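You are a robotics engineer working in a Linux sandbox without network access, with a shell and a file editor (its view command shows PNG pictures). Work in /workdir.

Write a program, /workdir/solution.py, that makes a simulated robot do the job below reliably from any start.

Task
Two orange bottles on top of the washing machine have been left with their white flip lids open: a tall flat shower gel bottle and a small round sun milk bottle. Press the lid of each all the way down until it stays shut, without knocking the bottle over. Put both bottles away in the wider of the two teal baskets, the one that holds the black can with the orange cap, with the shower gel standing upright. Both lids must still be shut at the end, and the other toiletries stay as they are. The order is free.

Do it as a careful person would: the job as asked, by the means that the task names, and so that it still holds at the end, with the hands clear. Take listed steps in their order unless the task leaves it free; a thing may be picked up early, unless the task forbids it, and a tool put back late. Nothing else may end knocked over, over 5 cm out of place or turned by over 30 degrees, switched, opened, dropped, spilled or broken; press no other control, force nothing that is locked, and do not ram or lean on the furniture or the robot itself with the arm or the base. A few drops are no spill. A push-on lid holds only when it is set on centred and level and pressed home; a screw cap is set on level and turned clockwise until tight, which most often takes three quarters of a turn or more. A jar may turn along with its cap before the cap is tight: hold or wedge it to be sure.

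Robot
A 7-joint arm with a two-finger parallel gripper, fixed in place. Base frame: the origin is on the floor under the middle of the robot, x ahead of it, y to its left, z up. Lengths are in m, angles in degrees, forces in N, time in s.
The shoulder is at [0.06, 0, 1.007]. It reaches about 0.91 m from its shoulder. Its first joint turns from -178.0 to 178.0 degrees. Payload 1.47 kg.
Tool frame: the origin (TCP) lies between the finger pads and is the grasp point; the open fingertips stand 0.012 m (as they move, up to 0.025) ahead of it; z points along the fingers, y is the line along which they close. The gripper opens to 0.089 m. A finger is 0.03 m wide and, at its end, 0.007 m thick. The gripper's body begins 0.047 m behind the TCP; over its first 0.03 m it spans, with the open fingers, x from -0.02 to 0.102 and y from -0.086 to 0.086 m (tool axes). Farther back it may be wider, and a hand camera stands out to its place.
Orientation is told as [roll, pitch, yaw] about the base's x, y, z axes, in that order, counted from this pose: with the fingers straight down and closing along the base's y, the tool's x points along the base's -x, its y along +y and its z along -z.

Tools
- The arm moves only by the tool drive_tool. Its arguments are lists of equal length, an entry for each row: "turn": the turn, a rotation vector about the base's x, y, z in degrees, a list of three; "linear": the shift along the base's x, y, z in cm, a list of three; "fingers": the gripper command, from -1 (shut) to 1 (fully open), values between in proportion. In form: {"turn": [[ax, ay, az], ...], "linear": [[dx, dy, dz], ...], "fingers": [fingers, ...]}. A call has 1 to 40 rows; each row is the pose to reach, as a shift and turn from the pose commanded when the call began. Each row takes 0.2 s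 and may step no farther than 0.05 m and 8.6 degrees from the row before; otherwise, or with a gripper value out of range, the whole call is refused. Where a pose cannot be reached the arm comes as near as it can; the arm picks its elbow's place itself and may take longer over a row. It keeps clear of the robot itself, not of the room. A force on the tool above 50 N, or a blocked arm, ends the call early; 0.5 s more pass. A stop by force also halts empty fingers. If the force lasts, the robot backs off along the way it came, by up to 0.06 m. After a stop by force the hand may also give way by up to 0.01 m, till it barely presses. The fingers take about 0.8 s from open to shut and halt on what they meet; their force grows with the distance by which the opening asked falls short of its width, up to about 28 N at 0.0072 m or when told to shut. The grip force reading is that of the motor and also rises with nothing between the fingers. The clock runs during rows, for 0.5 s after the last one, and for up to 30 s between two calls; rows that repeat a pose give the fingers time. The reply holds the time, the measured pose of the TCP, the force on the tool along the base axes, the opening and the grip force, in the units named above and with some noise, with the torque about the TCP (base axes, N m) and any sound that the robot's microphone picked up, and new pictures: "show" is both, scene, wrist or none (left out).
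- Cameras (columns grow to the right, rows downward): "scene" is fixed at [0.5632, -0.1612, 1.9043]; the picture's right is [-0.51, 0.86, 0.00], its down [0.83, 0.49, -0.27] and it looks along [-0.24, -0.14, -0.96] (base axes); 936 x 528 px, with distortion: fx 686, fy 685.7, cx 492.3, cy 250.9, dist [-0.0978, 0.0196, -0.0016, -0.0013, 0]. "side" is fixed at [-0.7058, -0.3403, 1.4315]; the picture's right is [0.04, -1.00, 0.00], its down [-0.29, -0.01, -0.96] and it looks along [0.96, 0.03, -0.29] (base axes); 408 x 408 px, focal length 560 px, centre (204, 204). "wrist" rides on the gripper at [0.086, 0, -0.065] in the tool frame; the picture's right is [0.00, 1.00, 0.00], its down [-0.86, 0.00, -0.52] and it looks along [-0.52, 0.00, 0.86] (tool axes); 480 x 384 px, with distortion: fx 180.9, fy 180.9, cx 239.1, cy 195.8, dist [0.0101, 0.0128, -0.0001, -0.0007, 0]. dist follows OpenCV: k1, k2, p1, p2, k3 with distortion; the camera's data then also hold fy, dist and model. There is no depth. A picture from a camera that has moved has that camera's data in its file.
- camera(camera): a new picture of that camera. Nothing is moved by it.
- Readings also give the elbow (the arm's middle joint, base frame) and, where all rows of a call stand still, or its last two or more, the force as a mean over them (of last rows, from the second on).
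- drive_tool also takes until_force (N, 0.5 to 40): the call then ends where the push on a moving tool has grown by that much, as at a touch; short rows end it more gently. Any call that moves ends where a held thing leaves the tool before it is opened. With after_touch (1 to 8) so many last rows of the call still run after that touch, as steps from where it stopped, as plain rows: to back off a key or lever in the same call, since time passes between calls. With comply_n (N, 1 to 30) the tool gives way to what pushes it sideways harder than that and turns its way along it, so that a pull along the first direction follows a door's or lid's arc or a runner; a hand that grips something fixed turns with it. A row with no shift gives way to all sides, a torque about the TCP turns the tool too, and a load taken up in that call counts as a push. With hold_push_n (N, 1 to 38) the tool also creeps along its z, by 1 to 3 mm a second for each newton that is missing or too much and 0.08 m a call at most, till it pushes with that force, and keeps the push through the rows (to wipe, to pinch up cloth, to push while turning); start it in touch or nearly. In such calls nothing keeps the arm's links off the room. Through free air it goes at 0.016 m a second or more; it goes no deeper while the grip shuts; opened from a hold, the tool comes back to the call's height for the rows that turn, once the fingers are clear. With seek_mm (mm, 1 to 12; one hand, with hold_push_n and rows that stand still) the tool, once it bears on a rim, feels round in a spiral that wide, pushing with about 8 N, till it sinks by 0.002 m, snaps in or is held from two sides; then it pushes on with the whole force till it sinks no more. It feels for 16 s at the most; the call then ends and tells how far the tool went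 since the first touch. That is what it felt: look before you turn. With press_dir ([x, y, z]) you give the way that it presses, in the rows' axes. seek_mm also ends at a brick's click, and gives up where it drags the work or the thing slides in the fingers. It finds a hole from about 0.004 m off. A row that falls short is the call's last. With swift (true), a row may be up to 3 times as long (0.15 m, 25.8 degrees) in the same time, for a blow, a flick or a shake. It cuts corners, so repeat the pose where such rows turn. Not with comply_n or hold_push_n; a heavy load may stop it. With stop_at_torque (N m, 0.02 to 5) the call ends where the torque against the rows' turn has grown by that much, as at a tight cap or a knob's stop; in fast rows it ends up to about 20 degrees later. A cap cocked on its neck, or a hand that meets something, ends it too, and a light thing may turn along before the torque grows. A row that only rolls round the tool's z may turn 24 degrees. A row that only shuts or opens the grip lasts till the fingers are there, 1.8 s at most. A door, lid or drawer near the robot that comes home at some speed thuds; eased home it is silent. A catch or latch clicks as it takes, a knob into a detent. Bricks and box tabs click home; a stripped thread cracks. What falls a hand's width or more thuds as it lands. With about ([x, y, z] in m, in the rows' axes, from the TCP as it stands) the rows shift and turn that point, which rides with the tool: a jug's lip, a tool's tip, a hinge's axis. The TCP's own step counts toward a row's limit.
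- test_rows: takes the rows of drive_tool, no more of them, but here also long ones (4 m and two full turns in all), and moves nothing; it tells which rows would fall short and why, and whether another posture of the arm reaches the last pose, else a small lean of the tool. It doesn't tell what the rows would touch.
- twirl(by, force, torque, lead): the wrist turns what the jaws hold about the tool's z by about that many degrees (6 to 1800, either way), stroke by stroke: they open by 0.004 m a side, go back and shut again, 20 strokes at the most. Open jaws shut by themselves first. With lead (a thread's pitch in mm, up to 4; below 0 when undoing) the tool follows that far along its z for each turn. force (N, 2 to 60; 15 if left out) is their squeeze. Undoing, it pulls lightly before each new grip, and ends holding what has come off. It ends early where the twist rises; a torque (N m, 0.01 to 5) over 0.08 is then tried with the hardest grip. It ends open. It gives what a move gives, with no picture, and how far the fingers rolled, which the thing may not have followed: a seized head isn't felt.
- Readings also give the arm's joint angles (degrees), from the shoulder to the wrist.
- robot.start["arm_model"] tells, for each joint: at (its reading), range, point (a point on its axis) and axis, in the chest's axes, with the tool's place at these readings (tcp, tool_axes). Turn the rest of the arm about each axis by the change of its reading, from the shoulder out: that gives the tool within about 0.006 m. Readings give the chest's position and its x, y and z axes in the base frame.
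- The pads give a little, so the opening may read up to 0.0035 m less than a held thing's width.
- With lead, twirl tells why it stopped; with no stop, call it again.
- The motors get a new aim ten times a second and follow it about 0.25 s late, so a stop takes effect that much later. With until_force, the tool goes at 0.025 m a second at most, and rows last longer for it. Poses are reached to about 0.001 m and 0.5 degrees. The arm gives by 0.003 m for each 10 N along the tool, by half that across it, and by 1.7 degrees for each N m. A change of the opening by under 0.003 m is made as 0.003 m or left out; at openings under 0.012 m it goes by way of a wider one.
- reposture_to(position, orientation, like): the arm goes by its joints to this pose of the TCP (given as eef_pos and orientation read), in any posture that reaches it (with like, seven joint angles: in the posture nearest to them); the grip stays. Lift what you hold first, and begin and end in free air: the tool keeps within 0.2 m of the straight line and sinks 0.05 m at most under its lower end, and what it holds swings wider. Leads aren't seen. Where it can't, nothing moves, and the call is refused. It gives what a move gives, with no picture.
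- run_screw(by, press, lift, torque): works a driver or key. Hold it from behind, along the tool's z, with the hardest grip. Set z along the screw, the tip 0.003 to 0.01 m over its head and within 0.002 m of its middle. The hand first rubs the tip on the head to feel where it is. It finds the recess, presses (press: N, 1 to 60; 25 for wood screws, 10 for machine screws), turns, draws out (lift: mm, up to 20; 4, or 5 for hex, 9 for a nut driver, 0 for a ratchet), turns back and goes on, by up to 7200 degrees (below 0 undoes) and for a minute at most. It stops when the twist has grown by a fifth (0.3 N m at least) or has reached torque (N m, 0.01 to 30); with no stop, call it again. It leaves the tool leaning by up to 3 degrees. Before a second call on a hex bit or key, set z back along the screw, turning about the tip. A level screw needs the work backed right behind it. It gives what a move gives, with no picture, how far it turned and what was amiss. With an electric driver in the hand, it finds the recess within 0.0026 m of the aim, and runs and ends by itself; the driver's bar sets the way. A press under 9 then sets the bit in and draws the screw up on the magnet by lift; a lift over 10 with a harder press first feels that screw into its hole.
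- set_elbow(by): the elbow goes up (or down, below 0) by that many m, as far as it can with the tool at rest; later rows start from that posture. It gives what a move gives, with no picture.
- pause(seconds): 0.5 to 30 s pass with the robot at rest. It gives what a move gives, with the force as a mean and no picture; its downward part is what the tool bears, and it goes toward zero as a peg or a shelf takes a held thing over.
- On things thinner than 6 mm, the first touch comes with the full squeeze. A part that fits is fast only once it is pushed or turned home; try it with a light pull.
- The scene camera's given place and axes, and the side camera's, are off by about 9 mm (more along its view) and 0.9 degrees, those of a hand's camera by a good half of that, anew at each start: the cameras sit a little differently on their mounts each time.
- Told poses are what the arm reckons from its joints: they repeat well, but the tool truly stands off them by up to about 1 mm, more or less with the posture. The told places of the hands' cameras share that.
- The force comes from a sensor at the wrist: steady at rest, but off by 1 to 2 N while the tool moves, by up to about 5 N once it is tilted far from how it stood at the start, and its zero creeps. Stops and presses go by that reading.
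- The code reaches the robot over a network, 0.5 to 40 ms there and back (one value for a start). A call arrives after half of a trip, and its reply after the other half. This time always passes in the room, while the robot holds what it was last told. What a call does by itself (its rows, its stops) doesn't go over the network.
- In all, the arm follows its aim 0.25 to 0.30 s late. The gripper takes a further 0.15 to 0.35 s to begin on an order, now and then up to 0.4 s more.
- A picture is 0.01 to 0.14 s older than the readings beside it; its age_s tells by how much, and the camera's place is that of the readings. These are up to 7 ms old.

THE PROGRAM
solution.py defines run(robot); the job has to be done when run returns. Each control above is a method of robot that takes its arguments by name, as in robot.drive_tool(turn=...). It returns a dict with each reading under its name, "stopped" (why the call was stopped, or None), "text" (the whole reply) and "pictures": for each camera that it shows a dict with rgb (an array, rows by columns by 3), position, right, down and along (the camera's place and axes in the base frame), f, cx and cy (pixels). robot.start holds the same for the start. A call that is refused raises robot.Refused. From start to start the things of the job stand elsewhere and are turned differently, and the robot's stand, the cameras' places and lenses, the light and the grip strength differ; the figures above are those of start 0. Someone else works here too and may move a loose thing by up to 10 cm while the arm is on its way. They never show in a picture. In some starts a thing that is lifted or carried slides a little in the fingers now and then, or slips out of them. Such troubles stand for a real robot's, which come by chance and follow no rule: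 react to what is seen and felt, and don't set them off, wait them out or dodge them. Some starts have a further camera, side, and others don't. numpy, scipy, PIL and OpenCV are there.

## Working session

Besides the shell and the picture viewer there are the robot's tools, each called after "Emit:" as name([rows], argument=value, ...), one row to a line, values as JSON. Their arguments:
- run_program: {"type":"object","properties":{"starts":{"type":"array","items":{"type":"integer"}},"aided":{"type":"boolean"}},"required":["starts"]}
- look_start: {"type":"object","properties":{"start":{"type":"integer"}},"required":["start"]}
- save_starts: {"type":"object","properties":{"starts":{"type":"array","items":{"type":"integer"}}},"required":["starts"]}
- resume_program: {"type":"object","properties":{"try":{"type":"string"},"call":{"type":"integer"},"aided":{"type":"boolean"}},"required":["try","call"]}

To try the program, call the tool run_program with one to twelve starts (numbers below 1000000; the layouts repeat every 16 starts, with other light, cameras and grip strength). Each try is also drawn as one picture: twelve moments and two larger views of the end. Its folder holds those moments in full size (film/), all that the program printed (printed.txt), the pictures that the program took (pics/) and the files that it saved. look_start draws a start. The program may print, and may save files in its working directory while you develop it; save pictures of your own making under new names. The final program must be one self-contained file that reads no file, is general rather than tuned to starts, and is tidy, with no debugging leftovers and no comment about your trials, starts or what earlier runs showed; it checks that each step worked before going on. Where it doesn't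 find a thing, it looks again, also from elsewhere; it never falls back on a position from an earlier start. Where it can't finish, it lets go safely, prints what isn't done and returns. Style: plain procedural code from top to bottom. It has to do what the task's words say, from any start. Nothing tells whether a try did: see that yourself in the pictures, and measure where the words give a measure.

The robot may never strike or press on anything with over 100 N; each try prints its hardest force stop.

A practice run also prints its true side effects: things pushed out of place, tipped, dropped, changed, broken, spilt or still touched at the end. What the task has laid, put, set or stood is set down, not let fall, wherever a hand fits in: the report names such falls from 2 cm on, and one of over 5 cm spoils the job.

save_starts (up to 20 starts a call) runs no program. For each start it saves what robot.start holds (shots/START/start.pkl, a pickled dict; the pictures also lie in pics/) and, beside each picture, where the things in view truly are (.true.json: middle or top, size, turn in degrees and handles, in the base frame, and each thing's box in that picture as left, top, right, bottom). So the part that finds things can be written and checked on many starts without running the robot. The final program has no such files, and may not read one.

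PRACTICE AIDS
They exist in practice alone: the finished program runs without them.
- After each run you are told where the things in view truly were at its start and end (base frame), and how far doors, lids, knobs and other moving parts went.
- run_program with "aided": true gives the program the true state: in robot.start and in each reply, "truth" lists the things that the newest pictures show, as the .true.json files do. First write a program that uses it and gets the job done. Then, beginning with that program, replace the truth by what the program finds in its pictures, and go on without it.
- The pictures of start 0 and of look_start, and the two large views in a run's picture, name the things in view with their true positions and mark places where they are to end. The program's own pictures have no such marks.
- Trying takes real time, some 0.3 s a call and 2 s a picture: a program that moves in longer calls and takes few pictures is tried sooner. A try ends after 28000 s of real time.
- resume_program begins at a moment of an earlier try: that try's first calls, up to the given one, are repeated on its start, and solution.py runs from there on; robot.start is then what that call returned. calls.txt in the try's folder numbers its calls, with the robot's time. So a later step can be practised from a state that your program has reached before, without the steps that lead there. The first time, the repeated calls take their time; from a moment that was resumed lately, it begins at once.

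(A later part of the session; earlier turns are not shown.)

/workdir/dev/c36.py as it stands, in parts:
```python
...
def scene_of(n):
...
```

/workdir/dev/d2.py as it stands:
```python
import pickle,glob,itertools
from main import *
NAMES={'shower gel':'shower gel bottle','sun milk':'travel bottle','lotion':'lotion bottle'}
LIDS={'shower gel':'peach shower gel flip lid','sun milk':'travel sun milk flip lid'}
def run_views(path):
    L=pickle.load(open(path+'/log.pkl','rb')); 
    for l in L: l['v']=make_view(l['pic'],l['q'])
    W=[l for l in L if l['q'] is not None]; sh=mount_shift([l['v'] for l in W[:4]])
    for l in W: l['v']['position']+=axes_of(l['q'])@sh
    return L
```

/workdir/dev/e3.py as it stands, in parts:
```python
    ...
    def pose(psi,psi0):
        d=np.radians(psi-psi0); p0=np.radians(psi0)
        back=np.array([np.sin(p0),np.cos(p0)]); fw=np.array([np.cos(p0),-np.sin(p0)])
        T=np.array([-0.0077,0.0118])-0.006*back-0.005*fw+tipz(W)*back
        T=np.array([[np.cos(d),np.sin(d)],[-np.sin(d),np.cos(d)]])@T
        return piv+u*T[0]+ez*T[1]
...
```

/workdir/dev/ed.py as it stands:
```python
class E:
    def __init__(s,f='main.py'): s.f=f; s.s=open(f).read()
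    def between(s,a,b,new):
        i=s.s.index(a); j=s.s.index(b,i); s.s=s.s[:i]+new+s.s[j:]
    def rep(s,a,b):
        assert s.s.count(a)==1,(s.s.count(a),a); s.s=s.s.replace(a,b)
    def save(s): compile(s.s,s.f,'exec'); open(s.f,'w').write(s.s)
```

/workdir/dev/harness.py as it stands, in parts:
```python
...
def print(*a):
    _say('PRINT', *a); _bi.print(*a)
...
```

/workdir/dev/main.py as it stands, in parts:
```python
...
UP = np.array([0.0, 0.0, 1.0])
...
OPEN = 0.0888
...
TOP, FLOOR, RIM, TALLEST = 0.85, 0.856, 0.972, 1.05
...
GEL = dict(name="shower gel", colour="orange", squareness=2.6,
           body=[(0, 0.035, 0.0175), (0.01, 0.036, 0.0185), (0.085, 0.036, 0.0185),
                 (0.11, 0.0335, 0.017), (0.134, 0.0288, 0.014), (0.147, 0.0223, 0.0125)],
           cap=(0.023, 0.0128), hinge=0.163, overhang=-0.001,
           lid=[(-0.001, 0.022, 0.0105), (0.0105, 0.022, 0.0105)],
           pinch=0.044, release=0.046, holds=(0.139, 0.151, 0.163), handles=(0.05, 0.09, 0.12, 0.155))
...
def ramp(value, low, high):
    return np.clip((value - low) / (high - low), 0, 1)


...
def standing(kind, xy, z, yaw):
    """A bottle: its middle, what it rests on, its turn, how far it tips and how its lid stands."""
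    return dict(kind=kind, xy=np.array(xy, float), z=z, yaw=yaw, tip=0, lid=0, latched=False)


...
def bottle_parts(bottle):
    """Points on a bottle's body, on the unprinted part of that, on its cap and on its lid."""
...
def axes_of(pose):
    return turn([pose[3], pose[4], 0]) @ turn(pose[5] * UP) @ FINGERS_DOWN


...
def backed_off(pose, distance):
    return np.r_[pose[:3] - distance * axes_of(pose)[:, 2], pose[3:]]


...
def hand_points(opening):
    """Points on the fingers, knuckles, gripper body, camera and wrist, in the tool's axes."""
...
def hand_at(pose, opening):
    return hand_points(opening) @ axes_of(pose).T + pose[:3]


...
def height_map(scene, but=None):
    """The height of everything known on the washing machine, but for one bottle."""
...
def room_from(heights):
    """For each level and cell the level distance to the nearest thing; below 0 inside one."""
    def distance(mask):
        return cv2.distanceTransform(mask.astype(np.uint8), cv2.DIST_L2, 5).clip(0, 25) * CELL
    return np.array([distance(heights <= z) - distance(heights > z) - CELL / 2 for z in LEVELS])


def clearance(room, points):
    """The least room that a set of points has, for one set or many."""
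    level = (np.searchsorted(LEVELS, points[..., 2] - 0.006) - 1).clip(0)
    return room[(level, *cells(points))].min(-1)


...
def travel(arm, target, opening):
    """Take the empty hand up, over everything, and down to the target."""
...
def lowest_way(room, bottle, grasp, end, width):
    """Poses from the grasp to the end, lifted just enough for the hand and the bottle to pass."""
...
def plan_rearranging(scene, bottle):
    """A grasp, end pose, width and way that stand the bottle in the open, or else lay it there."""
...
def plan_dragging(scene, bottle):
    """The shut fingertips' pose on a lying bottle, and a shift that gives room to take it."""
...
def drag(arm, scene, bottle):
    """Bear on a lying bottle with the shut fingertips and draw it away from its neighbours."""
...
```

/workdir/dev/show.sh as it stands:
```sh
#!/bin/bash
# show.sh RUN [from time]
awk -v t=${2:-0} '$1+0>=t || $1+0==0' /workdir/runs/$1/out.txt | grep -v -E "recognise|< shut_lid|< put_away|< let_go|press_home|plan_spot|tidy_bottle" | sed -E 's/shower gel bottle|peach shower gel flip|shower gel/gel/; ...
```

Emit:
run_program(starts=[0,2,6], aided=true)

```text
start 0: the program ran to its end; ended at 671 s after 390 calls; force stops 0; side effects: pink lotion tipped; pink lotion was pushed out of place; picture: runs/016_start0/film.png
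truly, at the start (base frame, m): peach shower gel flip lid middle [0.388, -0.472, 1.024], turned to 100.0 degrees (shut 0.0, open 150.0); travel sun milk flip lid middle [0.315, -0.55, 0.944], turned to 100.0 degrees (shut 0.0, open 150.0); shower gel bottle middle [0.401, -0.457, 0.931], turned 139.0 degrees; big teal basket top [0.601, -0.225, 0.856], turned -176.0 degrees; travel bottle middle [0.318, -0.53, 0.891], turned 171.0 degrees; rose body lotion pump middle [0.438, -0.37, 1.037], slid to -0.0 (shut 0.0, open 0.012); lotion bottle middle [0.444, -0.372, 0.929], turned -110.0 degrees; programme dial middle [0.269, -0.365, 0.78], turned to 0.0 degrees (shut 0.0, open 315.0); mascara cap middle [0.53, -0.271, 0.949], turned -175.0 degrees; mascara cap middle [0.511, -0.204, 0.949], turned -177.0 degrees
truly, at the end (base frame, m): peach shower gel flip lid middle [0.62, -0.192, 1.025], turned to -0.0 degrees (shut 0.0, open 150.0); travel sun milk flip lid middle [0.439, -0.355, 0.863], turned to 0.0 degrees (shut 0.0, open 150.0); shower gel bottle middle [0.62, -0.192, 0.937], turned 163.0 degrees; big teal basket top [0.601, -0.225, 0.856], turned -176.0 degrees; travel bottle middle [0.41, -0.392, 0.867], turned -35.0 degrees; cedar shower gel flip lid middle [0.629, -0.301, 1.025], turned to -0.0 degrees (shut 0.0, open 150.0); toner bottle cap middle [0.689, -0.177, 0.975], turned 121.0 degrees; deodorant can cap middle [0.697, -0.298, 0.992], turned 160.0 degrees; mascara cap middle [0.511, -0.204, 0.949], turned -177.0 degrees; mascara cap middle [0.53, -0.271, 0.949], turned -175.0 degrees; toothpaste tube middle [0.641, -0.252, 0.931], turned -170.0 degrees; shower gel bottle middle [0.629, -0.302, 0.937], turned -179.0 degrees; clay mask tube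 middle [0.553, -0.192, 0.918], turned 180.0 degrees; toner bottle middle [0.689, -0.177, 0.919], turned 121.0 degrees; storage basket middle [0.601, -0.225, 0.912], turned -176.0 degrees; hair wax jar lid middle [0.575, -0.246, 0.899], turned 117.0 degrees
truly, parts that move: peach shower gel flip lid turns from 0 (shut) to 150 (open) degrees: 100 at the start, -0 to 100 on the way, -0 at the end; travel sun milk flip lid turns from 0 (shut) to 150 (open) degrees: 100 at the start, -0 to 100.1 on the way, 0 at the end; rose body lotion pump slides from 0 (shut) to 12 (open) mm: -0 at the start, -0 to -0 on the way, -0 at the end; programme dial turns from 0 (shut) to 315 (open) degrees: 0 at the start, 0 to 0 on the way, 0 at the end; cedar shower gel flip lid turns from 0 (shut) to 150 (open) degrees: -0 at the start, -0 to -0 on the way, -0 at the end; cedar shower gel flip lid turns from 0 (shut) to 150 (open) degrees: -0 at the start, -0 to -0 on the way, -0 at the end; cedar shower gel flip lid turns from 0 (shut) to 150 (open) degrees: -0 at the start, -0 to -0 on the way, -0 at the end; washer power button slides from 0 (shut) to 3 (open) mm: -0 at the start, -0 to -0 on the way, -0 at the end
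Trouble with the shower gel: it slipped out of the fingers.
Trouble with the sun milk: it slipped out of the fingers.
No way to go on with the sun milk: it is where the hand cannot take it.
No way to go on with the sun milk: it is where the hand cannot take it.
No way to go on with the sun milk: it is where the hand cannot take it.
Not done: the sun milk is not shut and put away.

start 2: the program ran to its end; ended at 665 s after 404 calls; force stops 0; side effects: none; picture: runs/016_start2/film.png
truly, at the start (base frame, m): peach shower gel flip lid middle [0.34, -0.407, 1.024], turned to 100.0 degrees (shut 0.0, open 150.0); travel sun milk flip lid middle [0.333, -0.515, 0.944], turned to 100.0 degrees (shut 0.0, open 150.0); shower gel bottle middle [0.36, -0.405, 0.931], turned 97.0 degrees; big teal basket top [0.586, -0.125, 0.856], turned -176.0 degrees; travel bottle middle [0.32, -0.5, 0.891], turned -139.0 degrees; rose body lotion pump middle [0.423, -0.27, 1.037], slid to -0.0 (shut 0.0, open 0.012); mascara cap middle [0.496, -0.104, 0.949], turned -177.0 degrees; mascara cap middle [0.515, -0.171, 0.949], turned -175.0 degrees; cedar shower gel flip lid middle [0.614, -0.201, 1.025], turned to -0.0 degrees (shut 0.0, open 150.0); lotion bottle middle [0.429, -0.272, 0.929], turned -110.0 degrees; mascara tube middle [0.496, -0.104, 0.896], turned -177.0 degrees; clay mask tube middle [0.538, -0.092, 0.918], turned 180.0 degrees; mascara tube middle [0.515, -0.171, 0.896], turned -175.0 degrees; face scrub tube middle [0.541, -0.212, 0.918], turned -176.0 degrees; hair wax jar lid middle [0.56, -0.146, 0.899], turned 117.0 degrees; toner bottle cap middle [0.674, -0.077, 0.975], turned 121.0 degrees
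truly, at the end (base frame, m): peach shower gel flip lid middle [0.611, -0.089, 1.025], turned to -0.0 degrees (shut 0.0, open 150.0); travel sun milk flip lid middle [0.524, -0.048, 0.945], turned to -0.0 degrees (shut 0.0, open 150.0); shower gel bottle middle [0.611, -0.089, 0.937], turned -117.0 degrees; big teal basket top [0.586, -0.125, 0.856], turned -176.0 degrees; travel bottle middle [0.524, -0.047, 0.897], turned -1.0 degrees; cedar shower gel flip lid middle [0.614, -0.201, 1.025], turned to -0.0 degrees (shut 0.0, open 150.0); toner bottle cap middle [0.674, -0.077, 0.975], turned 121.0 degrees; deodorant can cap middle [0.682, -0.198, 0.992], turned 160.0 degrees; mascara cap middle [0.496, -0.104, 0.949], turned -177.0 degrees; mascara cap middle [0.515, -0.171, 0.949], turned -175.0 degrees; toothpaste tube middle [0.626, -0.152, 0.931], turned -170.0 degrees; shower gel bottle middle [0.614, -0.202, 0.937], turned -179.0 degrees; toner bottle middle [0.674, -0.077, 0.919], turned 121.0 degrees; clay mask tube middle [0.538, -0.092, 0.918], turned 180.0 degrees; storage basket middle [0.586, -0.125, 0.912], turned -176.0 degrees; hair wax jar lid middle [0.56, -0.146, 0.899], turned 117.0 degrees
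truly, parts that move: peach shower gel flip lid turns from 0 (shut) to 150 (open) degrees: 100 at the start, -0 to 100 on the way, -0 at the end; travel sun milk flip lid turns from 0 (shut) to 150 (open) degrees: 100 at the start, -0 to 100 on the way, -0 at the end; rose body lotion pump slides from 0 (shut) to 12 (open) mm: -0 at the start, -0 to -0 on the way, -0 at the end; cedar shower gel flip lid turns from 0 (shut) to 150 (open) degrees: -0 at the start, -0 to -0 on the way, -0 at the end; cedar shower gel flip lid turns from 0 (shut) to 150 (open) degrees: -0 at the start, -0 to -0 on the way, -0 at the end; cedar shower gel flip lid turns from 0 (shut) to 150 (open) degrees: -0 at the start, -0 to -0 on the way, -0 at the end; volume conditioner flip lid turns from 0 (shut) to 150 (open) degrees: -0 at the start, -0 to -0 on the way, -0 at the end; washer power button slides from 0 (shut) to 3 (open) mm: -0 at the start, -0 to -0 on the way, -0 at the end
Trouble with the shower gel: it slipped out of the fingers.
Trouble with the shower gel: it slid too far in the fingers.
Trouble with the sun milk: it slipped out of the fingers.

start 6: the program ran to its end; ended at 691 s after 406 calls; force stops 0; side effects: none; picture: runs/016_start6/film.png
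truly, at the start (base frame, m): peach shower gel flip lid middle [0.34, -0.397, 1.024], turned to 100.0 degrees (shut 0.0, open 150.0); travel sun milk flip lid middle [0.334, -0.468, 0.944], turned to 100.0 degrees (shut 0.0, open 150.0); shower gel bottle middle [0.359, -0.4, 0.931], turned 83.0 degrees; big teal basket top [0.52, -0.165, 0.856], turned -176.0 degrees; travel bottle middle [0.333, -0.488, 0.891], turned -4.0 degrees; rose body lotion pump middle [0.357, -0.31, 1.037], slid to -0.0 (shut 0.0, open 0.012); lotion bottle middle [0.363, -0.312, 0.929], turned -110.0 degrees
truly, at the end (base frame, m): peach shower gel flip lid middle [0.539, -0.109, 1.025], turned to -0.0 degrees (shut 0.0, open 150.0); travel sun milk flip lid middle [0.492, -0.096, 0.945], turned to -0.0 degrees (shut 0.0, open 150.0); shower gel bottle middle [0.539, -0.109, 0.937], turned -105.0 degrees; travel bottle middle [0.492, -0.096, 0.897], turned -25.0 degrees; cedar shower gel flip lid middle [0.548, -0.241, 1.025], turned to -0.0 degrees (shut 0.0, open 150.0); toner bottle cap middle [0.608, -0.117, 0.975], turned 121.0 degrees; deodorant can cap middle [0.616, -0.238, 0.992], turned 160.0 degrees; mascara cap middle [0.43, -0.144, 0.949], turned -177.0 degrees; mascara cap middle [0.449, -0.211, 0.949], turned -175.0 degrees; toothpaste tube middle [0.561, -0.192, 0.931], turned -170.0 degrees; toner bottle middle [0.608, -0.117, 0.919], turned 121.0 degrees; clay mask tube middle [0.472, -0.132, 0.918], turned 180.0 degrees; shower gel bottle middle [0.548, -0.242, 0.937], turned -179.0 degrees; storage basket middle [0.52, -0.165, 0.912], turned -176.0 degrees; hair wax jar lid middle [0.494, -0.186, 0.899], turned 117.0 degrees; deodorant can middle [0.616,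 -0.238, 0.927], turned 160.0 degrees
truly, parts that move: peach shower gel flip lid turns from 0 (shut) to 150 (open) degrees: 100 at the start, 0 to 100 on the way, -0 at the end; travel sun milk flip lid turns from 0 (shut) to 150 (open) degrees: 100 at the start, -0 to 100 on the way, -0 at the end; rose body lotion pump slides from 0 (shut) to 12 (open) mm: -0 at the start, -0 to -0 on the way, -0 at the end; cedar shower gel flip lid turns from 0 (shut) to 150 (open) degrees: -0 at the start, -0 to -0 on the way, -0 at the end; cedar shower gel flip lid turns from 0 (shut) to 150 (open) degrees: -0 at the start, -0 to -0 on the way, -0 at the end; cedar shower gel flip lid turns from 0 (shut) to 150 (open) degrees: -0 at the start, -0 to -0 on the way, -0 at the end; programme dial turns from 0 (shut) to 315 (open) degrees: 0 at the start, 0 to 0 on the way, 0 at the end; cedar shower gel flip lid turns from 0 (shut) to 150 (open) degrees: -0 at the start, -0 to -0 on the way, -0 at the end
Trouble with the shower gel: it slipped out of the fingers.
No way to go on with the shower gel: it is where the hand cannot take it.
No way to go on with the shower gel: it is where the hand cannot take it.
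No way to go on with the shower gel: it is where the hand cannot take it.
Trouble with the sun milk: it slipped out of the fingers.
```

```bash
cd /workdir/dev; for s in 0 2 6; do echo == $s; ./show.sh 016_start$s 100 | grep -v -E "TRUTH lid|feel_lid| way |heard: click" | cut -c1-190; done
```

```text
== 0
 119.2 took 0.0322 0.0339
 121.7 TRUTH moved gel [0.401, -0.458, 0.931] -> [0.407, -0.48, 0.94] 112.0 0
 123.7 TRUTH moved gel [0.407, -0.48, 0.94] -> [0.444, -0.463, 0.933] 112.0 30
 123.7 TOPPLE gel [ 0.407 -0.481] 383
 125.1 TRUTH moved gel [0.444, -0.463, 0.933] -> [0.449, -0.462, 0.928] 113.0 31
 126.2 TRUTH moved gel [0.449, -0.462, 0.928] -> [0.463, -0.448, 0.92] 114.0 44
 127.7 TRUTH moved gel [0.463, -0.448, 0.92] -> [0.475, -0.431, 0.868] 128.0 91
 127.7 PRINT Trouble with the gel: it slipped out of the fingers.
 129.8 SHORT ['out of reach, approached as far as the arm can: row 1 (row 1: the arm is stretched; short by 0.01 m and 0.0 degrees)'] [-31.4, 55.7, -22.4, 22.6, -10.4, 11
 148.7 < find_bottle <gel [ 0.4747 -0.431 ] yaw 308 lid 0 tip 90 z 0.85 like 0.92 ERR [-0.3 0. ] yaw -180 tilt 91> 
 148.7 < plan_rearranging ([0.448, -0.452, 0.879, 9.253, -11.806, 38.089] [0.433, -0.51, 0.879, 12.99, 7.5, 120.0] 0.0720 ([0.448, -0.452, 1.089, 9.253, -11.806, 38.089] 
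 167.3 took 0.072 0.0717
 175.9 TRUTH moved gel [0.476, -0.431, 0.868] -> [0.422, -0.477, 1.072] -155.0 103
 175.9 TRUTH moved lotion bottle [0.444, -0.372, 0.929] -> [0.368, -0.417, 0.877] -59.0 90
 177.4 TRUTH moved gel [0.422, -0.477, 1.072] -> [0.418, -0.483, 1.07] -149.0 103
 180.2 TRUTH moved gel [0.418, -0.483, 1.07] -> [0.416, -0.48, 0.899] -150.0 77
 181.5 TRUTH moved gel [0.416, -0.48, 0.899] -> [0.417, -0.481, 0.891] -149.0 72
 182.4 < set_down 0.0136 
 185.2 < rearrange None 
 201.5 < find_bottle <gel [ 0.4254 -0.4955] yaw 211 lid 0 tip 90 z 0.85 like 0.87 ERR [ 9.4 -15.5] yaw 1 tilt 72> 
 201.5 < plan_rearranging ([0.431, -0.505, 0.879, 12.918, 7.623, 120.545] [0.407, -0.475, 0.943, -37.5, -64.952, 150.0] 0.0710 ([0.431, -0.505, 0.889, 12.918, 7.623, 120.
 217.0 took 0.071 0.0717
 221.7 TRUTH moved gel [0.416, -0.48, 0.891] -> [0.382, -0.461, 0.941] -119.0 117
 221.7 TRUTH moved lotion bottle [0.367, -0.416, 0.877] -> [0.376, -0.43, 0.877] -58.0 90
 224.5 < set_down 0.0134 
 225.8 TRUTH moved gel [0.38, -0.462, 0.941] -> [0.384, -0.46, 0.925] -118.0 98
 227.1 TRUTH moved gel [0.384, -0.46, 0.925] -> [0.36, -0.479, 0.873] -84.0 88
 227.1 TRUTH moved milk [0.318, -0.53, 0.891] -> [0.311, -0.553, 0.891] -178.0 1
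 227.1 TRUTH moved lotion bottle [0.375, -0.43, 0.877] -> [0.358, -0.4, 0.877] -62.0 90
 227.1 < rearrange None 
 228.7 TRUTH moved gel [0.36, -0.479, 0.873] -> [0.359, -0.485, 0.868] -84.0 91
 228.7 TRUTH moved lotion bottle [0.358, -0.4, 0.877] -> [0.338, -0.362, 0.877] -62.0 90
 247.4 < find_bottle <gel [ 0.382 -0.4831] yaw 277 lid 0 tip 90 z 0.85 like 0.90 ERR [23. 1.9] yaw 1 tilt 91> 
 247.4 < plan_rearranging ([0.353, -0.487, 0.879, -1.832, 14.888, 187.015] [0.399, -0.483, 0.903, -37.5, -64.952, 150.0] 0.0720 ([0.353, -0.487, 0.889, -1.832, 14.888, 18
 264.7 took 0.072 0.0708
 269.5 TRUTH moved gel [0.36, -0.486, 0.868] -> [0.406, -0.487, 0.921] -118.0 131
 272.1 TRUTH moved gel [0.404, -0.487, 0.921] -> [0.405, -0.487, 0.907] -119.0 119
 272.1 < set_down -0.0059 
 273.4 TRUTH moved gel [0.405, -0.487, 0.907] -> [0.412, -0.5, 0.868] -124.0 91
 273.4 call drive_tool ['heard: thud'] [0.3989, -0.4829, 0.8967] [-0.1, 0.4, 0.6] 0.0876
 274.8 TRUTH moved lotion bottle [0.339, -0.362, 0.877] -> [0.322, -0.346, 0.877] 106.0 90
 274.8 < rearrange None 
 308.9 < spout_ways [222, 228, 234, 240, 246] 
 308.9 < find_bottle <gel [ 0.4148 -0.5008] yaw 416 lid 0 tip 90 z 0.85 like 0.91 ERR [ 2.8 -0.8] yaw -180 tilt 91> cpu 6
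 308.9 < plan_rearranging ([0.38, -0.478, 0.881, -8.291, -12.5, 146.445] [0.407, -0.48, 0.973, -0, -75, -0.0] 0.0631 ([0.38, -0.478, 0.971, -8.291, -12.5, 146.445] [0.381
 319.9 took 0.0631 0.0697
 328.4 TRUTH moved gel [0.412, -0.5, 0.868] -> [0.417, -0.485, 1.027] 91.0 8
 329.5 TRUTH moved gel [0.417, -0.485, 1.027] -> [0.421, -0.48, 1.024] 89.0 1
 331.1 TRUTH moved gel [0.421, -0.48, 1.024] -> [0.42, -0.48, 0.96] 89.0 1
 333.1 TRUTH moved gel [0.42, -0.48, 0.96] -> [0.42, -0.48, 0.931] 89.0 1
 333.1 < set_down -0.0025 
 335.7 < rearrange None 
 351.9 < find_bottle <gel [ 0.42 -0.4791] yaw 268 lid 0 tip 0 z 0.85 like 0.88 ERR [ 0. -0.1] yaw 179 tilt 0> 
 384.9 took 0.0322 0.0336
 388.2 TRUTH moved gel [0.42, -0.479, 0.931] -> [0.451, -0.355, 1.081] 110.0 0
 388.2 slide 0.0 0.0 true [0. 0. 0.] w 0.0336
 392.9 TRUTH moved gel [0.451, -0.355, 1.081] -> [0.617, -0.191, 1.09] 163.0 2
 392.9 slide 0.0 0.0 true [ 0.001 -0. 0. ] w 0.0336
 395.3 TRUTH moved gel [0.617, -0.191, 1.09] -> [0.619, -0.192, 0.961] 164.0 0
 397.2 TRUTH moved gel [0.619, -0.192, 0.961] -> [0.62, -0.192, 0.937] 164.0 0
 397.2 < set_down -0.0001 
 452.1 < find_bottle <milk [ 0.3107 -0.5519] yaw 183 lid 100 tip 0 z 0.85 like 0.83 ERR [0.7 0.1] yaw 1 tilt 0> cpu 7
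 452.1 < plan_rearranging ([0.311, -0.552, 0.943, 0, -0, 93.0] [0.42, -0.48, 0.943, 0, -0, 30.0] 0.0245 ([0.311, -0.552, 0.953, 0, 0, 93.0] [0.316, -0.548, 0.953, 0, 0, 8
 466.1 took 0.0245 0.0235
 470.8 TRUTH moved milk [0.311, -0.552, 0.891] -> [0.419, -0.48, 0.9] 119.0 1
 473.3 TRUTH moved milk [0.42, -0.48, 0.9] -> [0.42, -0.48, 0.891] 118.0 0
 473.3 < set_down 0.0006 
 476.0 < rearrange None 
 519.5 < find_bottle <milk [ 0.4202 -0.4791] yaw 120 lid 100 tip 0 z 0.85 like 0.82 ERR [ 0.2 -0.1] yaw 2 tilt 0> cpu 6
 580.5 took 0.0241 0.0235
 582.7 TRUTH moved milk [0.421, -0.478, 0.891] -> [0.418, -0.483, 0.898] 167.0 1
 584.6 TRUTH moved milk [0.418, -0.483, 0.898] -> [0.429, -0.467, 0.897] 164.0 30
 584.6 TOPPLE milk [ 0.418 -0.486] 55
 586.2 TRUTH moved milk [0.429, -0.467, 0.897] -> [0.4, -0.384, 0.867] -23.0 96
 587.3 TRUTH moved milk [0.4, -0.384, 0.867] -> [0.41, -0.392, 0.867] -35.0 96
 588.8 PRINT Trouble with the milk: it slipped out of the fingers.
 621.9 < find_bottle <milk [ 0.4101 -0.3923] yaw 321 lid 0 tip 90 z 0.85 like 0.85 ERR [ 0.1 -0.3] yaw -4 tilt 96> 
 621.9 < plan_rearranging None 
 637.5 < find_bottle <milk [ 0.41 -0.3921] yaw 320 lid 0 tip 90 z 0.85 like 0.85 ERR [-0. -0.1] yaw -5 tilt 96> 
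 637.5 < plan_rearranging None 
 652.8 < find_bottle <milk [ 0.4102 -0.3921] yaw 321 lid 0 tip 90 z 0.85 like 0.85 ERR [ 0.2 -0.1] yaw -4 tilt 96> 
 652.8 < plan_rearranging None 
 671.0 PRINT Not done: the milk is not shut and put away.
 671.0 END joints [108.1 55.7 55.5 143.4 133.8 114.2 157.8]
== 2
 131.9 took 0.0322 0.0335
 133.6 TRUTH moved gel [0.359, -0.406, 0.931] -> [0.374, -0.339, 0.938] 100.0 0
 135.5 TRUTH moved gel [0.374, -0.339, 0.938] -> [0.413, -0.332, 0.931] 100.0 29
 135.5 TOPPLE gel [ 0.374 -0.339] 371
 137.1 TRUTH moved gel [0.413, -0.332, 0.931] -> [0.418, -0.335, 0.928] 103.0 31
 138.2 TRUTH moved gel [0.418, -0.335, 0.928] -> [0.436, -0.333, 0.919] 86.0 46
 140.0 TRUTH moved gel [0.436, -0.333, 0.919] -> [0.42, -0.338, 0.868] 105.0 91
 140.0 PRINT Trouble with the gel: it slipped out of the fingers.
 156.2 < find_bottle <gel [ 0.4206 -0.336 ] yaw 285 lid 0 tip 90 z 0.85 like 0.90 ERR [0.6 2. ] yaw 180 tilt 91> cpu 8
 156.2 < plan_rearranging ([0.387, -0.345, 0.879, 3.842, -14.499, 14.843] [0.362, -0.417, 0.879, 7.5, -12.99, 30.0] 0.0720 ([0.387, -0.345, 0.889, 3.842, -14.499, 14.843]
 177.9 took 0.072 0.0716
 182.7 TRUTH moved gel [0.42, -0.337, 0.868] -> [0.391, -0.401, 0.878] 119.0 91
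 185.2 TRUTH moved gel [0.391, -0.4, 0.878] -> [0.392, -0.401, 0.868] 120.0 91
 185.2 < set_down 0.0002 
 187.9 < rearrange None 
 201.4 < find_bottle <gel [ 0.3933 -0.3995] yaw 300 lid 0 tip 90 z 0.85 like 0.92 ERR [1.3 1.5] yaw 180 tilt 91> 
 201.4 < plan_rearranging ([0.403, -0.394, 0.879, -7.449, 13.02, 29.775] [0.381, -0.4, 0.943, -0, -75, -0.0] 0.0710 ([0.403, -0.394, 0.889, -7.449, 13.02, 29.775] [0.402,
 220.2 took 0.071 0.0709
 225.0 TRUTH moved gel [0.392, -0.401, 0.868] -> [0.392, -0.401, 0.941] 89.0 0
 227.5 TRUTH moved gel [0.393, -0.399, 0.941] -> [0.393, -0.4, 0.931] 89.0 0
 227.5 < set_down -0.0003 
 230.4 < rearrange None 
 246.7 < find_bottle <gel [ 0.3936 -0.3997] yaw 268 lid 0 tip 0 z 0.85 like 0.89 ERR [0.6 0.3] yaw 179 tilt 0> 
 279.2 took 0.0322 0.0335
 282.5 TRUTH moved gel [0.394, -0.4, 0.931] -> [0.488, -0.314, 1.056] 69.0 4
 282.5 slide 0.0 0.027 true [-0.002 -0.003 0.026] w 0.0266
 282.5 PRINT Trouble with the gel: it slid too far in the fingers.
 283.9 TRUTH moved gel [0.488, -0.314, 1.056] -> [0.488, -0.314, 1.082] 69.0 4
 286.8 TRUTH moved gel [0.488, -0.314, 1.082] -> [0.395, -0.399, 0.952] 88.0 3
 289.8 TRUTH moved gel [0.396, -0.401, 0.953] -> [0.396, -0.401, 0.932] 88.0 4
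 289.8 < set_down -0.0007 
 291.1 TRUTH moved gel [0.396, -0.401, 0.932] -> [0.4, -0.401, 0.931] 88.0 1
 292.3 TRUTH moved gel [0.4, -0.401, 0.931] -> [0.403, -0.401, 0.931] 88.0 1
 306.8 < find_bottle <gel [ 0.4025 -0.4002] yaw 267 lid 0 tip 0 z 0.85 like 0.89 ERR [0.5 0.8] yaw 179 tilt 0> 
 342.3 took 0.0322 0.0335
 345.4 TRUTH moved gel [0.402, -0.401, 0.931] -> [0.464, -0.349, 1.077] 121.0 0
 345.4 slide 0.0 0.005 true [0. 0.001 0.004] w 0.0328
 353.0 TRUTH moved gel [0.464, -0.349, 1.077] -> [0.612, -0.089, 1.094] -117.0 0
 353.0 slide 0.0 0.01 true [0.001 0. 0.009] w 0.0317
 355.4 TRUTH moved gel [0.612, -0.089, 1.094] -> [0.611, -0.089, 0.963] -117.0 0
 357.4 TRUTH moved gel [0.611, -0.089, 0.963] -> [0.611, -0.089, 0.937] -117.0 0
 357.4 < set_down -0.0001 
 417.1 < find_bottle <milk [ 0.3202 -0.4998] yaw 222 lid 100 tip 0 z 0.85 like 0.83 ERR [0.2 0.2] yaw 1 tilt 0> cpu 8
 479.0 took 0.0241 0.0238
 481.5 TRUTH moved milk [0.322, -0.499, 0.891] -> [0.357, -0.45, 0.898] 169.0 1
 483.5 TRUTH moved milk [0.357, -0.45, 0.898] -> [0.374, -0.437, 0.897] 164.0 30
 483.5 TOPPLE milk [ 0.358 -0.452] 39
 484.8 TRUTH moved milk [0.374, -0.437, 0.897] -> [0.453, -0.421, 0.867] -50.0 96
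 485.9 TRUTH moved milk [0.453, -0.421, 0.867] -> [0.457, -0.426, 0.867] -50.0 96
 487.5 PRINT Trouble with the milk: it slipped out of the fingers.
 516.8 < find_bottle <milk [ 0.4576 -0.4248] yaw 315 lid 0 tip 90 z 0.85 like 0.85 ERR [0.6 1.2] yaw 5 tilt 96> 
 516.8 < plan_rearranging ([0.432, -0.451, 0.884, 21.391, -21.034, 45.483] [0.374, -0.483, 0.884, 25.981, -15, 60.0] 0.0380 ([0.432, -0.451, 0.894, 21.391, -21.034, 45.48
 527.2 took 0.038 0.0374
 531.9 TRUTH moved milk [0.457, -0.426, 0.867] -> [0.392, -0.454, 0.876] -35.0 96
 534.4 TRUTH moved milk [0.392, -0.452, 0.876] -> [0.391, -0.453, 0.867] -35.0 96
 534.4 < set_down 0.0006 
 537.1 < rearrange None 
 551.9 < find_bottle <milk [ 0.3917 -0.452 ] yaw 331 lid 0 tip 90 z 0.85 like 0.85 ERR [0.7 1. ] yaw 6 tilt 96> 
 551.9 < plan_rearranging ([0.391, -0.454, 0.885, -13.076, 7.349, 240.664] [0.384, -0.466, 0.889, 64.952, -37.5, 240.0] 0.0380 ([0.391, -0.454, 0.895, -13.076, 7.349, 240
 561.6 took 0.038 0.0374
 566.5 TRUTH moved milk [0.392, -0.453, 0.867] -> [0.393, -0.45, 0.9] -3.0 12
 569.3 TRUTH moved milk [0.393, -0.45, 0.9] -> [0.393, -0.449, 0.893] -3.0 12
 569.3 < set_down 0.0029 
 570.7 TRUTH moved milk [0.393, -0.449, 0.893] -> [0.394, -0.457, 0.891] -2.0 0
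 572.3 < rearrange None 
 587.0 < find_bottle <milk [ 0.3948 -0.4566] yaw 330 lid 0 tip 0 z 0.85 like 0.81 ERR [0.8 0.4] yaw -28 tilt 0> 
 621.7 took 0.0241 0.0238
 628.7 TRUTH moved milk [0.394, -0.457, 0.891] -> [0.524, -0.047, 1.045] -1.0 0
 628.7 slide 0.0 0.0 true [0. 0. 0.004] w 0.023
 631.0 TRUTH moved milk [0.524, -0.047, 1.045] -> [0.524, -0.048, 0.917] -1.0 0
 632.8 TRUTH moved milk [0.524, -0.048, 0.917] -> [0.524, -0.047, 0.897] -1.0 0
 633.7 < set_down 0.0041 
 664.9 END joints [115.1 69.4 45.1 136.6 95.6 125.2 152.2]
== 6
 120.4 took 0.0322 0.0336
 123.2 TRUTH moved gel [0.359, -0.401, 0.931] -> [0.322, -0.397, 0.939] 109.0 1
 125.2 TRUTH moved gel [0.322, -0.397, 0.939] -> [0.361, -0.382, 0.933] 109.0 30
 125.2 TOPPLE gel [ 0.322 -0.398] 380
 126.5 TRUTH moved gel [0.361, -0.382, 0.933] -> [0.365, -0.381, 0.928] 109.0 30
 127.6 TRUTH moved gel [0.365, -0.381, 0.928] -> [0.407, -0.36, 0.891] 110.0 73
 129.2 TRUTH moved gel [0.407, -0.36, 0.891] -> [0.425, -0.349, 0.868] 114.0 91
 129.2 TRUTH moved lotion bottle [0.362, -0.311, 0.93] -> [0.361, -0.307, 0.929] -109.0 0
 129.2 PRINT Trouble with the gel: it slipped out of the fingers.
 161.2 < find_bottle <gel [ 0.424 -0.3497] yaw 293 lid 0 tip 90 z 0.85 like 0.91 ERR [-1. -0.7] yaw 179 tilt 91> cpu 12
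 161.2 < plan_rearranging None 
 181.6 < find_bottle <gel [ 0.424 -0.3497] yaw 293 lid 0 tip 90 z 0.85 like 0.91 ERR [-1. -0.7] yaw 179 tilt 91> cpu 7
 181.6 < plan_rearranging None 
 200.6 < find_bottle <gel [ 0.4238 -0.35 ] yaw 293 lid 0 tip 90 z 0.85 like 0.91 ERR [-1.2 -1. ] yaw 179 tilt 91> cpu 7
 200.6 < plan_rearranging None 
 256.4 < find_bottle <milk [ 0.3331 -0.4887] yaw 357 lid 100 tip 0 z 0.85 like 0.81 ERR [ 0.1 -0.7] yaw 1 tilt 0> cpu 8
 329.7 took 0.0241 0.0235
 332.3 TRUTH moved milk [0.333, -0.488, 0.891] -> [0.285, -0.46, 0.899] -47.0 1
 334.2 TRUTH moved milk [0.285, -0.46, 0.899] -> [0.303, -0.468, 0.897] -49.0 29
 334.2 TOPPLE milk [ 0.284 -0.46 ] 336
 335.6 TRUTH moved milk [0.303, -0.468, 0.897] -> [0.378, -0.455, 0.867] -95.0 96
 338.2 PRINT Trouble with the milk: it slipped out of the fingers.
 340.7 SHORT ['out of reach, approached as far as the arm can: row 2 (row 2: the arm is stretched; short by 0.007 m and 0.0 degrees)'] [-48.5, 56.8, -20.4, 21.7, -2.2, 12
 370.7 < find_bottle <milk [ 0.3769 -0.4556] yaw 266 lid 0 tip 90 z 0.85 like 0.85 ERR [-1.1 -0.6] yaw 1 tilt 96> 
 370.7 < plan_rearranging ([0.406, -0.457, 0.886, -1, -14.967, -3.824] [0.37, -0.471, 0.886, 12.99, -7.5, 60.0] 0.0245 ([0.406, -0.457, 0.896, -1, -14.967, -3.824] [0.404
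 388.4 took 0.0245 0.0304
 393.1 TRUTH moved milk [0.378, -0.456, 0.867] -> [0.356, -0.496, 0.875] -33.0 95
 396.4 TRUTH moved milk [0.357, -0.494, 0.876] -> [0.358, -0.495, 0.867] -33.0 96
 396.4 < set_down 0.0008 
 399.8 < rearrange None 
 414.3 < find_bottle <milk [ 0.3584 -0.496 ] yaw 329 lid 0 tip 90 z 0.85 like 0.86 ERR [-0.6 -1. ] yaw 2 tilt 96> 
 414.3 < plan_rearranging ([0.357, -0.498, 0.885, -12.893, 7.666, 239.265] [0.342, -0.504, 0.889, 37.5, -64.952, 210.0] 0.0380 ([0.357, -0.498, 0.895, -12.893, 7.666, 239
 423.3 took 0.038 0.0377
 428.0 TRUTH moved milk [0.359, -0.495, 0.867] -> [0.358, -0.495, 0.902] -35.0 6
 430.4 TRUTH moved milk [0.358, -0.495, 0.902] -> [0.357, -0.495, 0.892] -36.0 2
 430.4 < set_down -0.0001 
 433.3 < rearrange None 
 449.5 < find_bottle <milk [ 0.3557 -0.496 ] yaw 300 lid 0 tip 0 z 0.85 like 0.83 ERR [-0.3 -1. ] yaw -24 tilt 0> 
 485.5 took 0.0241 0.0232
 492.4 TRUTH moved milk [0.356, -0.495, 0.891] -> [0.492, -0.096, 1.043] -25.0 0
 492.4 slide 0.0 0.0 true [-0. -0. 0.] w 0.0232
 494.8 TRUTH moved milk [0.492, -0.096, 1.043] -> [0.492, -0.096, 0.922] -25.0 0
 496.7 TRUTH moved milk [0.492, -0.096, 0.922] -> [0.492, -0.096, 0.897] -25.0 0
 496.7 < set_down 0.0006 
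 519.5 < find_bottle <gel [ 0.4239 -0.3495] yaw 293 lid 0 tip 90 z 0.85 like 0.91 ERR [-1.1 -0.5] yaw 179 tilt 91> 
 519.5 < plan_rearranging None 
 519.5 < plan_dragging ([0.403, -0.371, 0.905, 39.249, -16.11, -0.569] <array (8, 3)>) 
 536.4 TRUTH moved gel [0.425, -0.349, 0.868] -> [0.388, -0.38, 0.868] 120.0 91
 537.5 < rearrange None 
 551.4 < find_bottle <gel [ 0.3872 -0.3805] yaw 299 lid 0 tip 90 z 0.85 like 0.92 ERR [-0.8 -0.5] yaw 179 tilt 91> 
 551.4 < plan_rearranging ([0.352, -0.4, 0.874, 29.352, -52.33, 209.288] [0.309, -0.468, 0.874, 30, -51.962, 210.0] 0.0720 ([0.352, -0.4, 0.884, 29.352, -52.33, 209.288] 
 564.3 took 0.072 0.0716
 569.0 TRUTH moved gel [0.388, -0.379, 0.868] -> [0.345, -0.447, 0.878] 121.0 91
 571.5 TRUTH moved gel [0.345, -0.446, 0.878] -> [0.345, -0.447, 0.868] 121.0 91
 571.5 < set_down -0.0001 
 574.3 < rearrange None 
 593.0 < find_bottle <gel [ 0.3449 -0.4472] yaw 300 lid 0 tip 90 z 0.85 like 0.92 ERR [-0.1 -0.2] yaw 179 tilt 91> 
 593.0 < plan_rearranging ([0.32, -0.462, 0.879, -7.57, 12.95, 210.31] [0.335, -0.453, 0.903, 37.5, -64.952, 210.0] 0.0720 ([0.32, -0.462, 0.889, -7.57, 12.95, 210.31] [0
 609.8 took 0.072 0.0716
 614.5 TRUTH moved gel [0.345, -0.447, 0.868] -> [0.344, -0.448, 0.941] 119.0 1
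 617.0 TRUTH moved gel [0.345, -0.447, 0.941] -> [0.345, -0.447, 0.931] 119.0 1
 617.0 < set_down -0.0001 
 619.6 < rearrange None 
 635.8 < find_bottle <gel [ 0.3443 -0.4483] yaw 299 lid 0 tip 0 z 0.85 like 0.89 ERR [-0.7 -0.3] yaw 180 tilt 0> 
 666.8 took 0.0322 0.0336
 670.2 TRUTH moved gel [0.344, -0.448, 0.931] -> [0.367, -0.384, 1.157] 142.0 0
 670.2 slide 0.0 0.0 true [ 0.001 -0. -0. ] w 0.0336
 675.6 TRUTH moved gel [0.367, -0.384, 1.157] -> [0.54, -0.109, 1.058] -105.0 0
 675.6 slide 0.0 0.0 true [ 0.001 -0. -0. ] w 0.0336
 677.7 TRUTH moved gel [0.54, -0.109, 1.058] -> [0.539, -0.109, 0.962] -105.0 0
 679.7 TRUTH moved gel [0.539, -0.109, 0.962] -> [0.54, -0.109, 0.937] -105.0 0
 679.7 < set_down 0.0000 
 690.7 END joints [110.7 58.2 42.3 128.3 67.2 127. 147. ]
```

```bash
cd /workdir/dev; cat > e53.py <<'EOF'
from ed import E
e=E()
e.between('def lowest_way','def plan_rearranging','''def lowest_way(room, bottle, grasp, end, width):
    """Poses from the grasp to the end, lifted just enough for the hand and the bottle to pass."""
    held = (np.concatenate(bottle_parts(bottle)) - grasp[:3]) @ axes_of(grasp)
    held, evenly, ways = np.r_[held, hand_points(width)], np.linspace(0, 1, 24), []
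    early, late = ramp(evenly, 0, 0.5), ramp(evenly, 0.5, 1)
    for shifted, turned in ((evenly, evenly), (early, late), (late, early)):
        way = grasp + np.c_[shifted, shifted, turned, turned, turned, turned] * (end - grasp)
        points = np.array([held @ axes_of(pose).T + pose[:3] for pose in way])
        wanted = np.minimum(clearance(room, points[0]) + 0.002 * np.arange(-1, 23), 0.005)
        lifts = np.maximum(TOP + 0.01 - points[..., 2].min(1), 0.008)
        while (clearance(room, points + lifts[:, None, None] * UP) < wanted).any():
            lifts += 0.01
        # Over other things there has to be room for the bottle to droop.
        way[:, 2] += lifts + min(lifts[0] - 0.008, 0.035)
        ways.append(way)
    return list(min(ways, key=lambda way: way[0, 2]))


''')
e.save()
EOF
python e53.py; cat > c47.py <<'EOF'
from c36 import *; import time
sc=scene_of(0); b=dict(standing(GEL,[0.4747,-0.431],TOP,308),tip=90)
t0=time.time(); p=plan_rearranging(sc,b); print([np.round(x,3) for x in p[:3]],time.time()-t0); print(np.round(p[3][::3],3))
EOF
python c47.py
```

```text
Traceback (most recent call last):
  File "/workdir/dev/c47.py", line 3, in <module>
    t0=time.time(); p=plan_rearranging(sc,b); print([np.round(x,3) for x in p[:3]],time.time()-t0); print(np.round(p[3][::3],3))
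                                                                            ~^^^^
TypeError: 'NoneType' object is not subscriptable
```

```bash
cd /workdir/dev; cat > c47.py <<'EOF'
from c36 import *; import time
sc=scene_of(0); b=dict(standing(GEL,[0.4747,-0.431],TOP,308),tip=90)
print(plan_dragging(sc,b))
for d in ([0,0.002],[-0.002,0.003]):
  for dn in ([0,0],[0.004,0],[0,-0.004]):
    sc=scene_of(0); sc['bottles']['lotion']['xy']+=d; sc['narrow']['xy']+=dn
    t0=time.time(); p=plan_rearranging(sc,b)
    if p: print([np.round(x,3) for x in p[:3]],time.time()-t0); print(np.round(p[3][::6],3))
EOF
python c47.py | tail -30
```

```text
(array([  0.46078496,  -0.44975351,   0.90963026,  21.05508343,
        -2.58523917, -17.66134835]), array([[-0.        , -0.        ,  0.        ],
       [-0.00567771, -0.00908623,  0.        ],
       [-0.01135541, -0.01817246,  0.        ],
       [-0.01703312, -0.02725869,  0.        ],
       [-0.02271083, -0.03634492,  0.        ],
       [-0.02838853, -0.04543115,  0.        ],
       [-0.03406624, -0.05451738,  0.        ],
       [-0.03974394, -0.06360361,  0.        ]]))
```

```bash
cd /workdir/dev; grep -H spout_ways ../runs/01[56]_*/out.txt | sed 's/.*runs.//' | cut -c1-150; cat > c48.py <<'EOF'
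from c36 import *; import time
sc=scene_of(0); b=dict(standing(GEL,[0.4747,-0.431],TOP,308),tip=90)
room=room_from(height_map(sc,GEL)); g=np.array([0.448, -0.452, 0.879, 9.253, -11.806, 38.089]); e=np.array([0.433, -0.51, 0.879, 12.99, 7.5, 120.0])
print(clearance(room,hand_at(g,0.088)),clearance(room,hand_at(g,0.072)),clearance(room,np.concatenate(bottle_parts(b))))
print(np.round(lowest_way(room,b,g,e,0.072)[::4],3))
P=hand_at(g,0.088); print(np.sort(np.linalg.norm(P[:,:2]-[0.444,-0.372],axis=1))[:3], np.sort(np.linalg.norm(P[:,:2]-[0.403,-0.359],axis=1))[:3])
EOF
python c48.py
```

```text
015_start19/out.txt:  52.7   < spout_ways [156, 162] 
015_start20/out.txt:  45.2   < spout_ways [162, 168] 
015_start21/out.txt:  49.5   < spout_ways [162, 168] 
016_start0/out.txt:  44.3   < spout_ways [156, 162, 168] 
016_start0/out.txt: 308.9   < spout_ways [222, 228, 234, 240, 246] 
016_start2/out.txt:  51.3   < spout_ways [162, 168] 
016_start6/out.txt:  47.8   < spout_ways [156, 162] 
0.002 0.002 0.002
[[  0.448  -0.452   1.124   9.253 -11.806  38.089]
 [  0.445  -0.462   1.125   9.903  -8.448  52.334]
 [  0.443  -0.472   1.126  10.553  -5.091  66.58 ]
 [  0.44   -0.482   1.126  11.203  -1.733  80.825]
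 [  0.438  -0.492   1.126  11.853   1.624  95.071]
 [  0.435  -0.502   1.125  12.503   4.982 109.316]]
[0.0315793  0.03196254 0.03222954] [0.03221419 0.03299759 0.03489859]
```

```bash
cd /workdir/dev; cat > e54.py <<'EOF'
from ed import E
e=E()
e.rep('''    merit, pose, shifts = max(options, key=lambda option: option[0], default=(0, None, None))
    if merit < 0.002:
        raise LookupError("it is where the hand cannot take it")
    return pose, shifts
''','''    merit, *plan = max(options, key=lambda option: option[0], default=[0])
    return plan if merit > 0.002 else None
''')
e.rep('''def drag(arm, scene, bottle):''','''def drag(arm, scene, bottle, pose, shifts):''')
e.rep('''    pose, shifts = plan_dragging(scene, bottle)
    travel''','''    travel''')
e.between('''    plan = plan_rearranging(scene, bottle)
    if plan is None and''','''    opening = min(width + 0.016, OPEN)
    travel(arm, backed_off(grasp, 0.04)''','''    way, width = plan_rearranging(scene, bottle)
''')
e.save()
EOF
grep -n "def plan_rearranging" -A 28 main.py; grep -n "^def rearrange" -A 24 main.py
```

```text
1201:def plan_rearranging(scene, bottle):
1202-    """A grasp, end pose, width and way that stand the bottle in the open, or else lay it there."""
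1203-    heights, holds = height_map(scene, bottle["kind"]), holds_on(bottle)
1204-    room, xy = room_from(heights), open_place(scene, heights)
1205-    grasps, gaps_now = room_to_hold(room, bottle, holds)
1206-    options, standing_holds = [], np.zeros(len(holds), bool)
1207-    for tip, yaw in grid(STANDING + LYING if bottle["tip"] else STANDING, range(0, 360, 30)):
1208-        target = dict(bottle, xy=xy, z=TOP, yaw=yaw, tip=tip)
1209-        ends, gaps = room_to_hold(room, target, holds)
1210-        standing_holds |= (gaps > 0.004) & (tip == 0)
1211-        # Best is standing, and next best is lying so that it can be stood up from there.
1212-        merit = 1 if tip == 0 else 0.5 * (standing_holds & (gaps > 0.004)).any()
1213-        if bottle["tip"] == 0 and bottle["lid"] == LID_OPEN:
1214-            merit += max(swings_for(room, target), default=[-0.1])[0]
1215-        if clearance(room, np.concatenate(bottle_parts(target))) > 0.006:
1216-            options += [(merit + gap + hold[3] - 2e-5 * np.abs(end - grasp)[3:].sum(),
1217-                         grasp, end, hold[2]) for gap, hold, grasp, end
1218-                        in zip(np.minimum(gaps, gaps_now), holds, grasps, ends) if gap > 0]
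1219-    if not options:
1220-        return None
1221-    options = sorted(options, key=lambda option: -option[0])[:40]
1222-    options = [(*option, lowest_way(room, bottle, *option[1:])) for option in options]
1223-    return max(options, key=lambda option: option[0] - 0.2 * option[4][0][2] + 0.2 * option[1][2])[1:]
1224-
1225-
1226-def plan_dragging(scene, bottle):
1227-    """The shut fingertips' pose on a lying bottle, and a shift that gives room to take it."""
1228-    kind, (foot, axes) = bottle["kind"], bottle_frame(bottle)
1229-    heights, body = height_map(scene, kind), np.concatenate(bottle_parts(bottle))
1268:def rearrange(arm, scene, bottle):
1269-    """Take a bottle that has fallen or stands awkwardly, and set it down in the open."""
1270-    plan = plan_rearranging(scene, bottle)
1271-    if plan is None and bottle["tip"] in LYING:
1272-        drag(arm, scene, bottle)
1273-        return
1274-    if plan is None:
1275-        raise LookupError("it is where the hand cannot take it")
1276-    scene["placed"].discard(bottle["kind"]["name"])
1277-    grasp, end, width, way = plan
1278-    opening = min(width + 0.016, OPEN)
1279-    travel(arm, backed_off(grasp, 0.04), opening)
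1280-    take(arm, grasp, width, way, 0.0)
1281-    move(arm, *way, step=0.025, tolerance=0.01)
1282-    if set_down(arm, end) > 0.03:
1283-        raise RuntimeError("it did not come down as planned")
1284-    scene["bottles"][bottle["kind"]["name"]].update(
1285-        xy=end[:2], z=TOP, tip=0, yaw=bottle["yaw"] + end[5] - grasp[5])
1286-    release(arm, opening)
1287-
1288-
1289-def let_go(arm, scene, kind):
1290-    """After trouble, bring back what is still held, and get the hand free."""
1291-    load = arm["load"]
1292-    if load and arm["now"]["gripper_width"] < 0.012:
```

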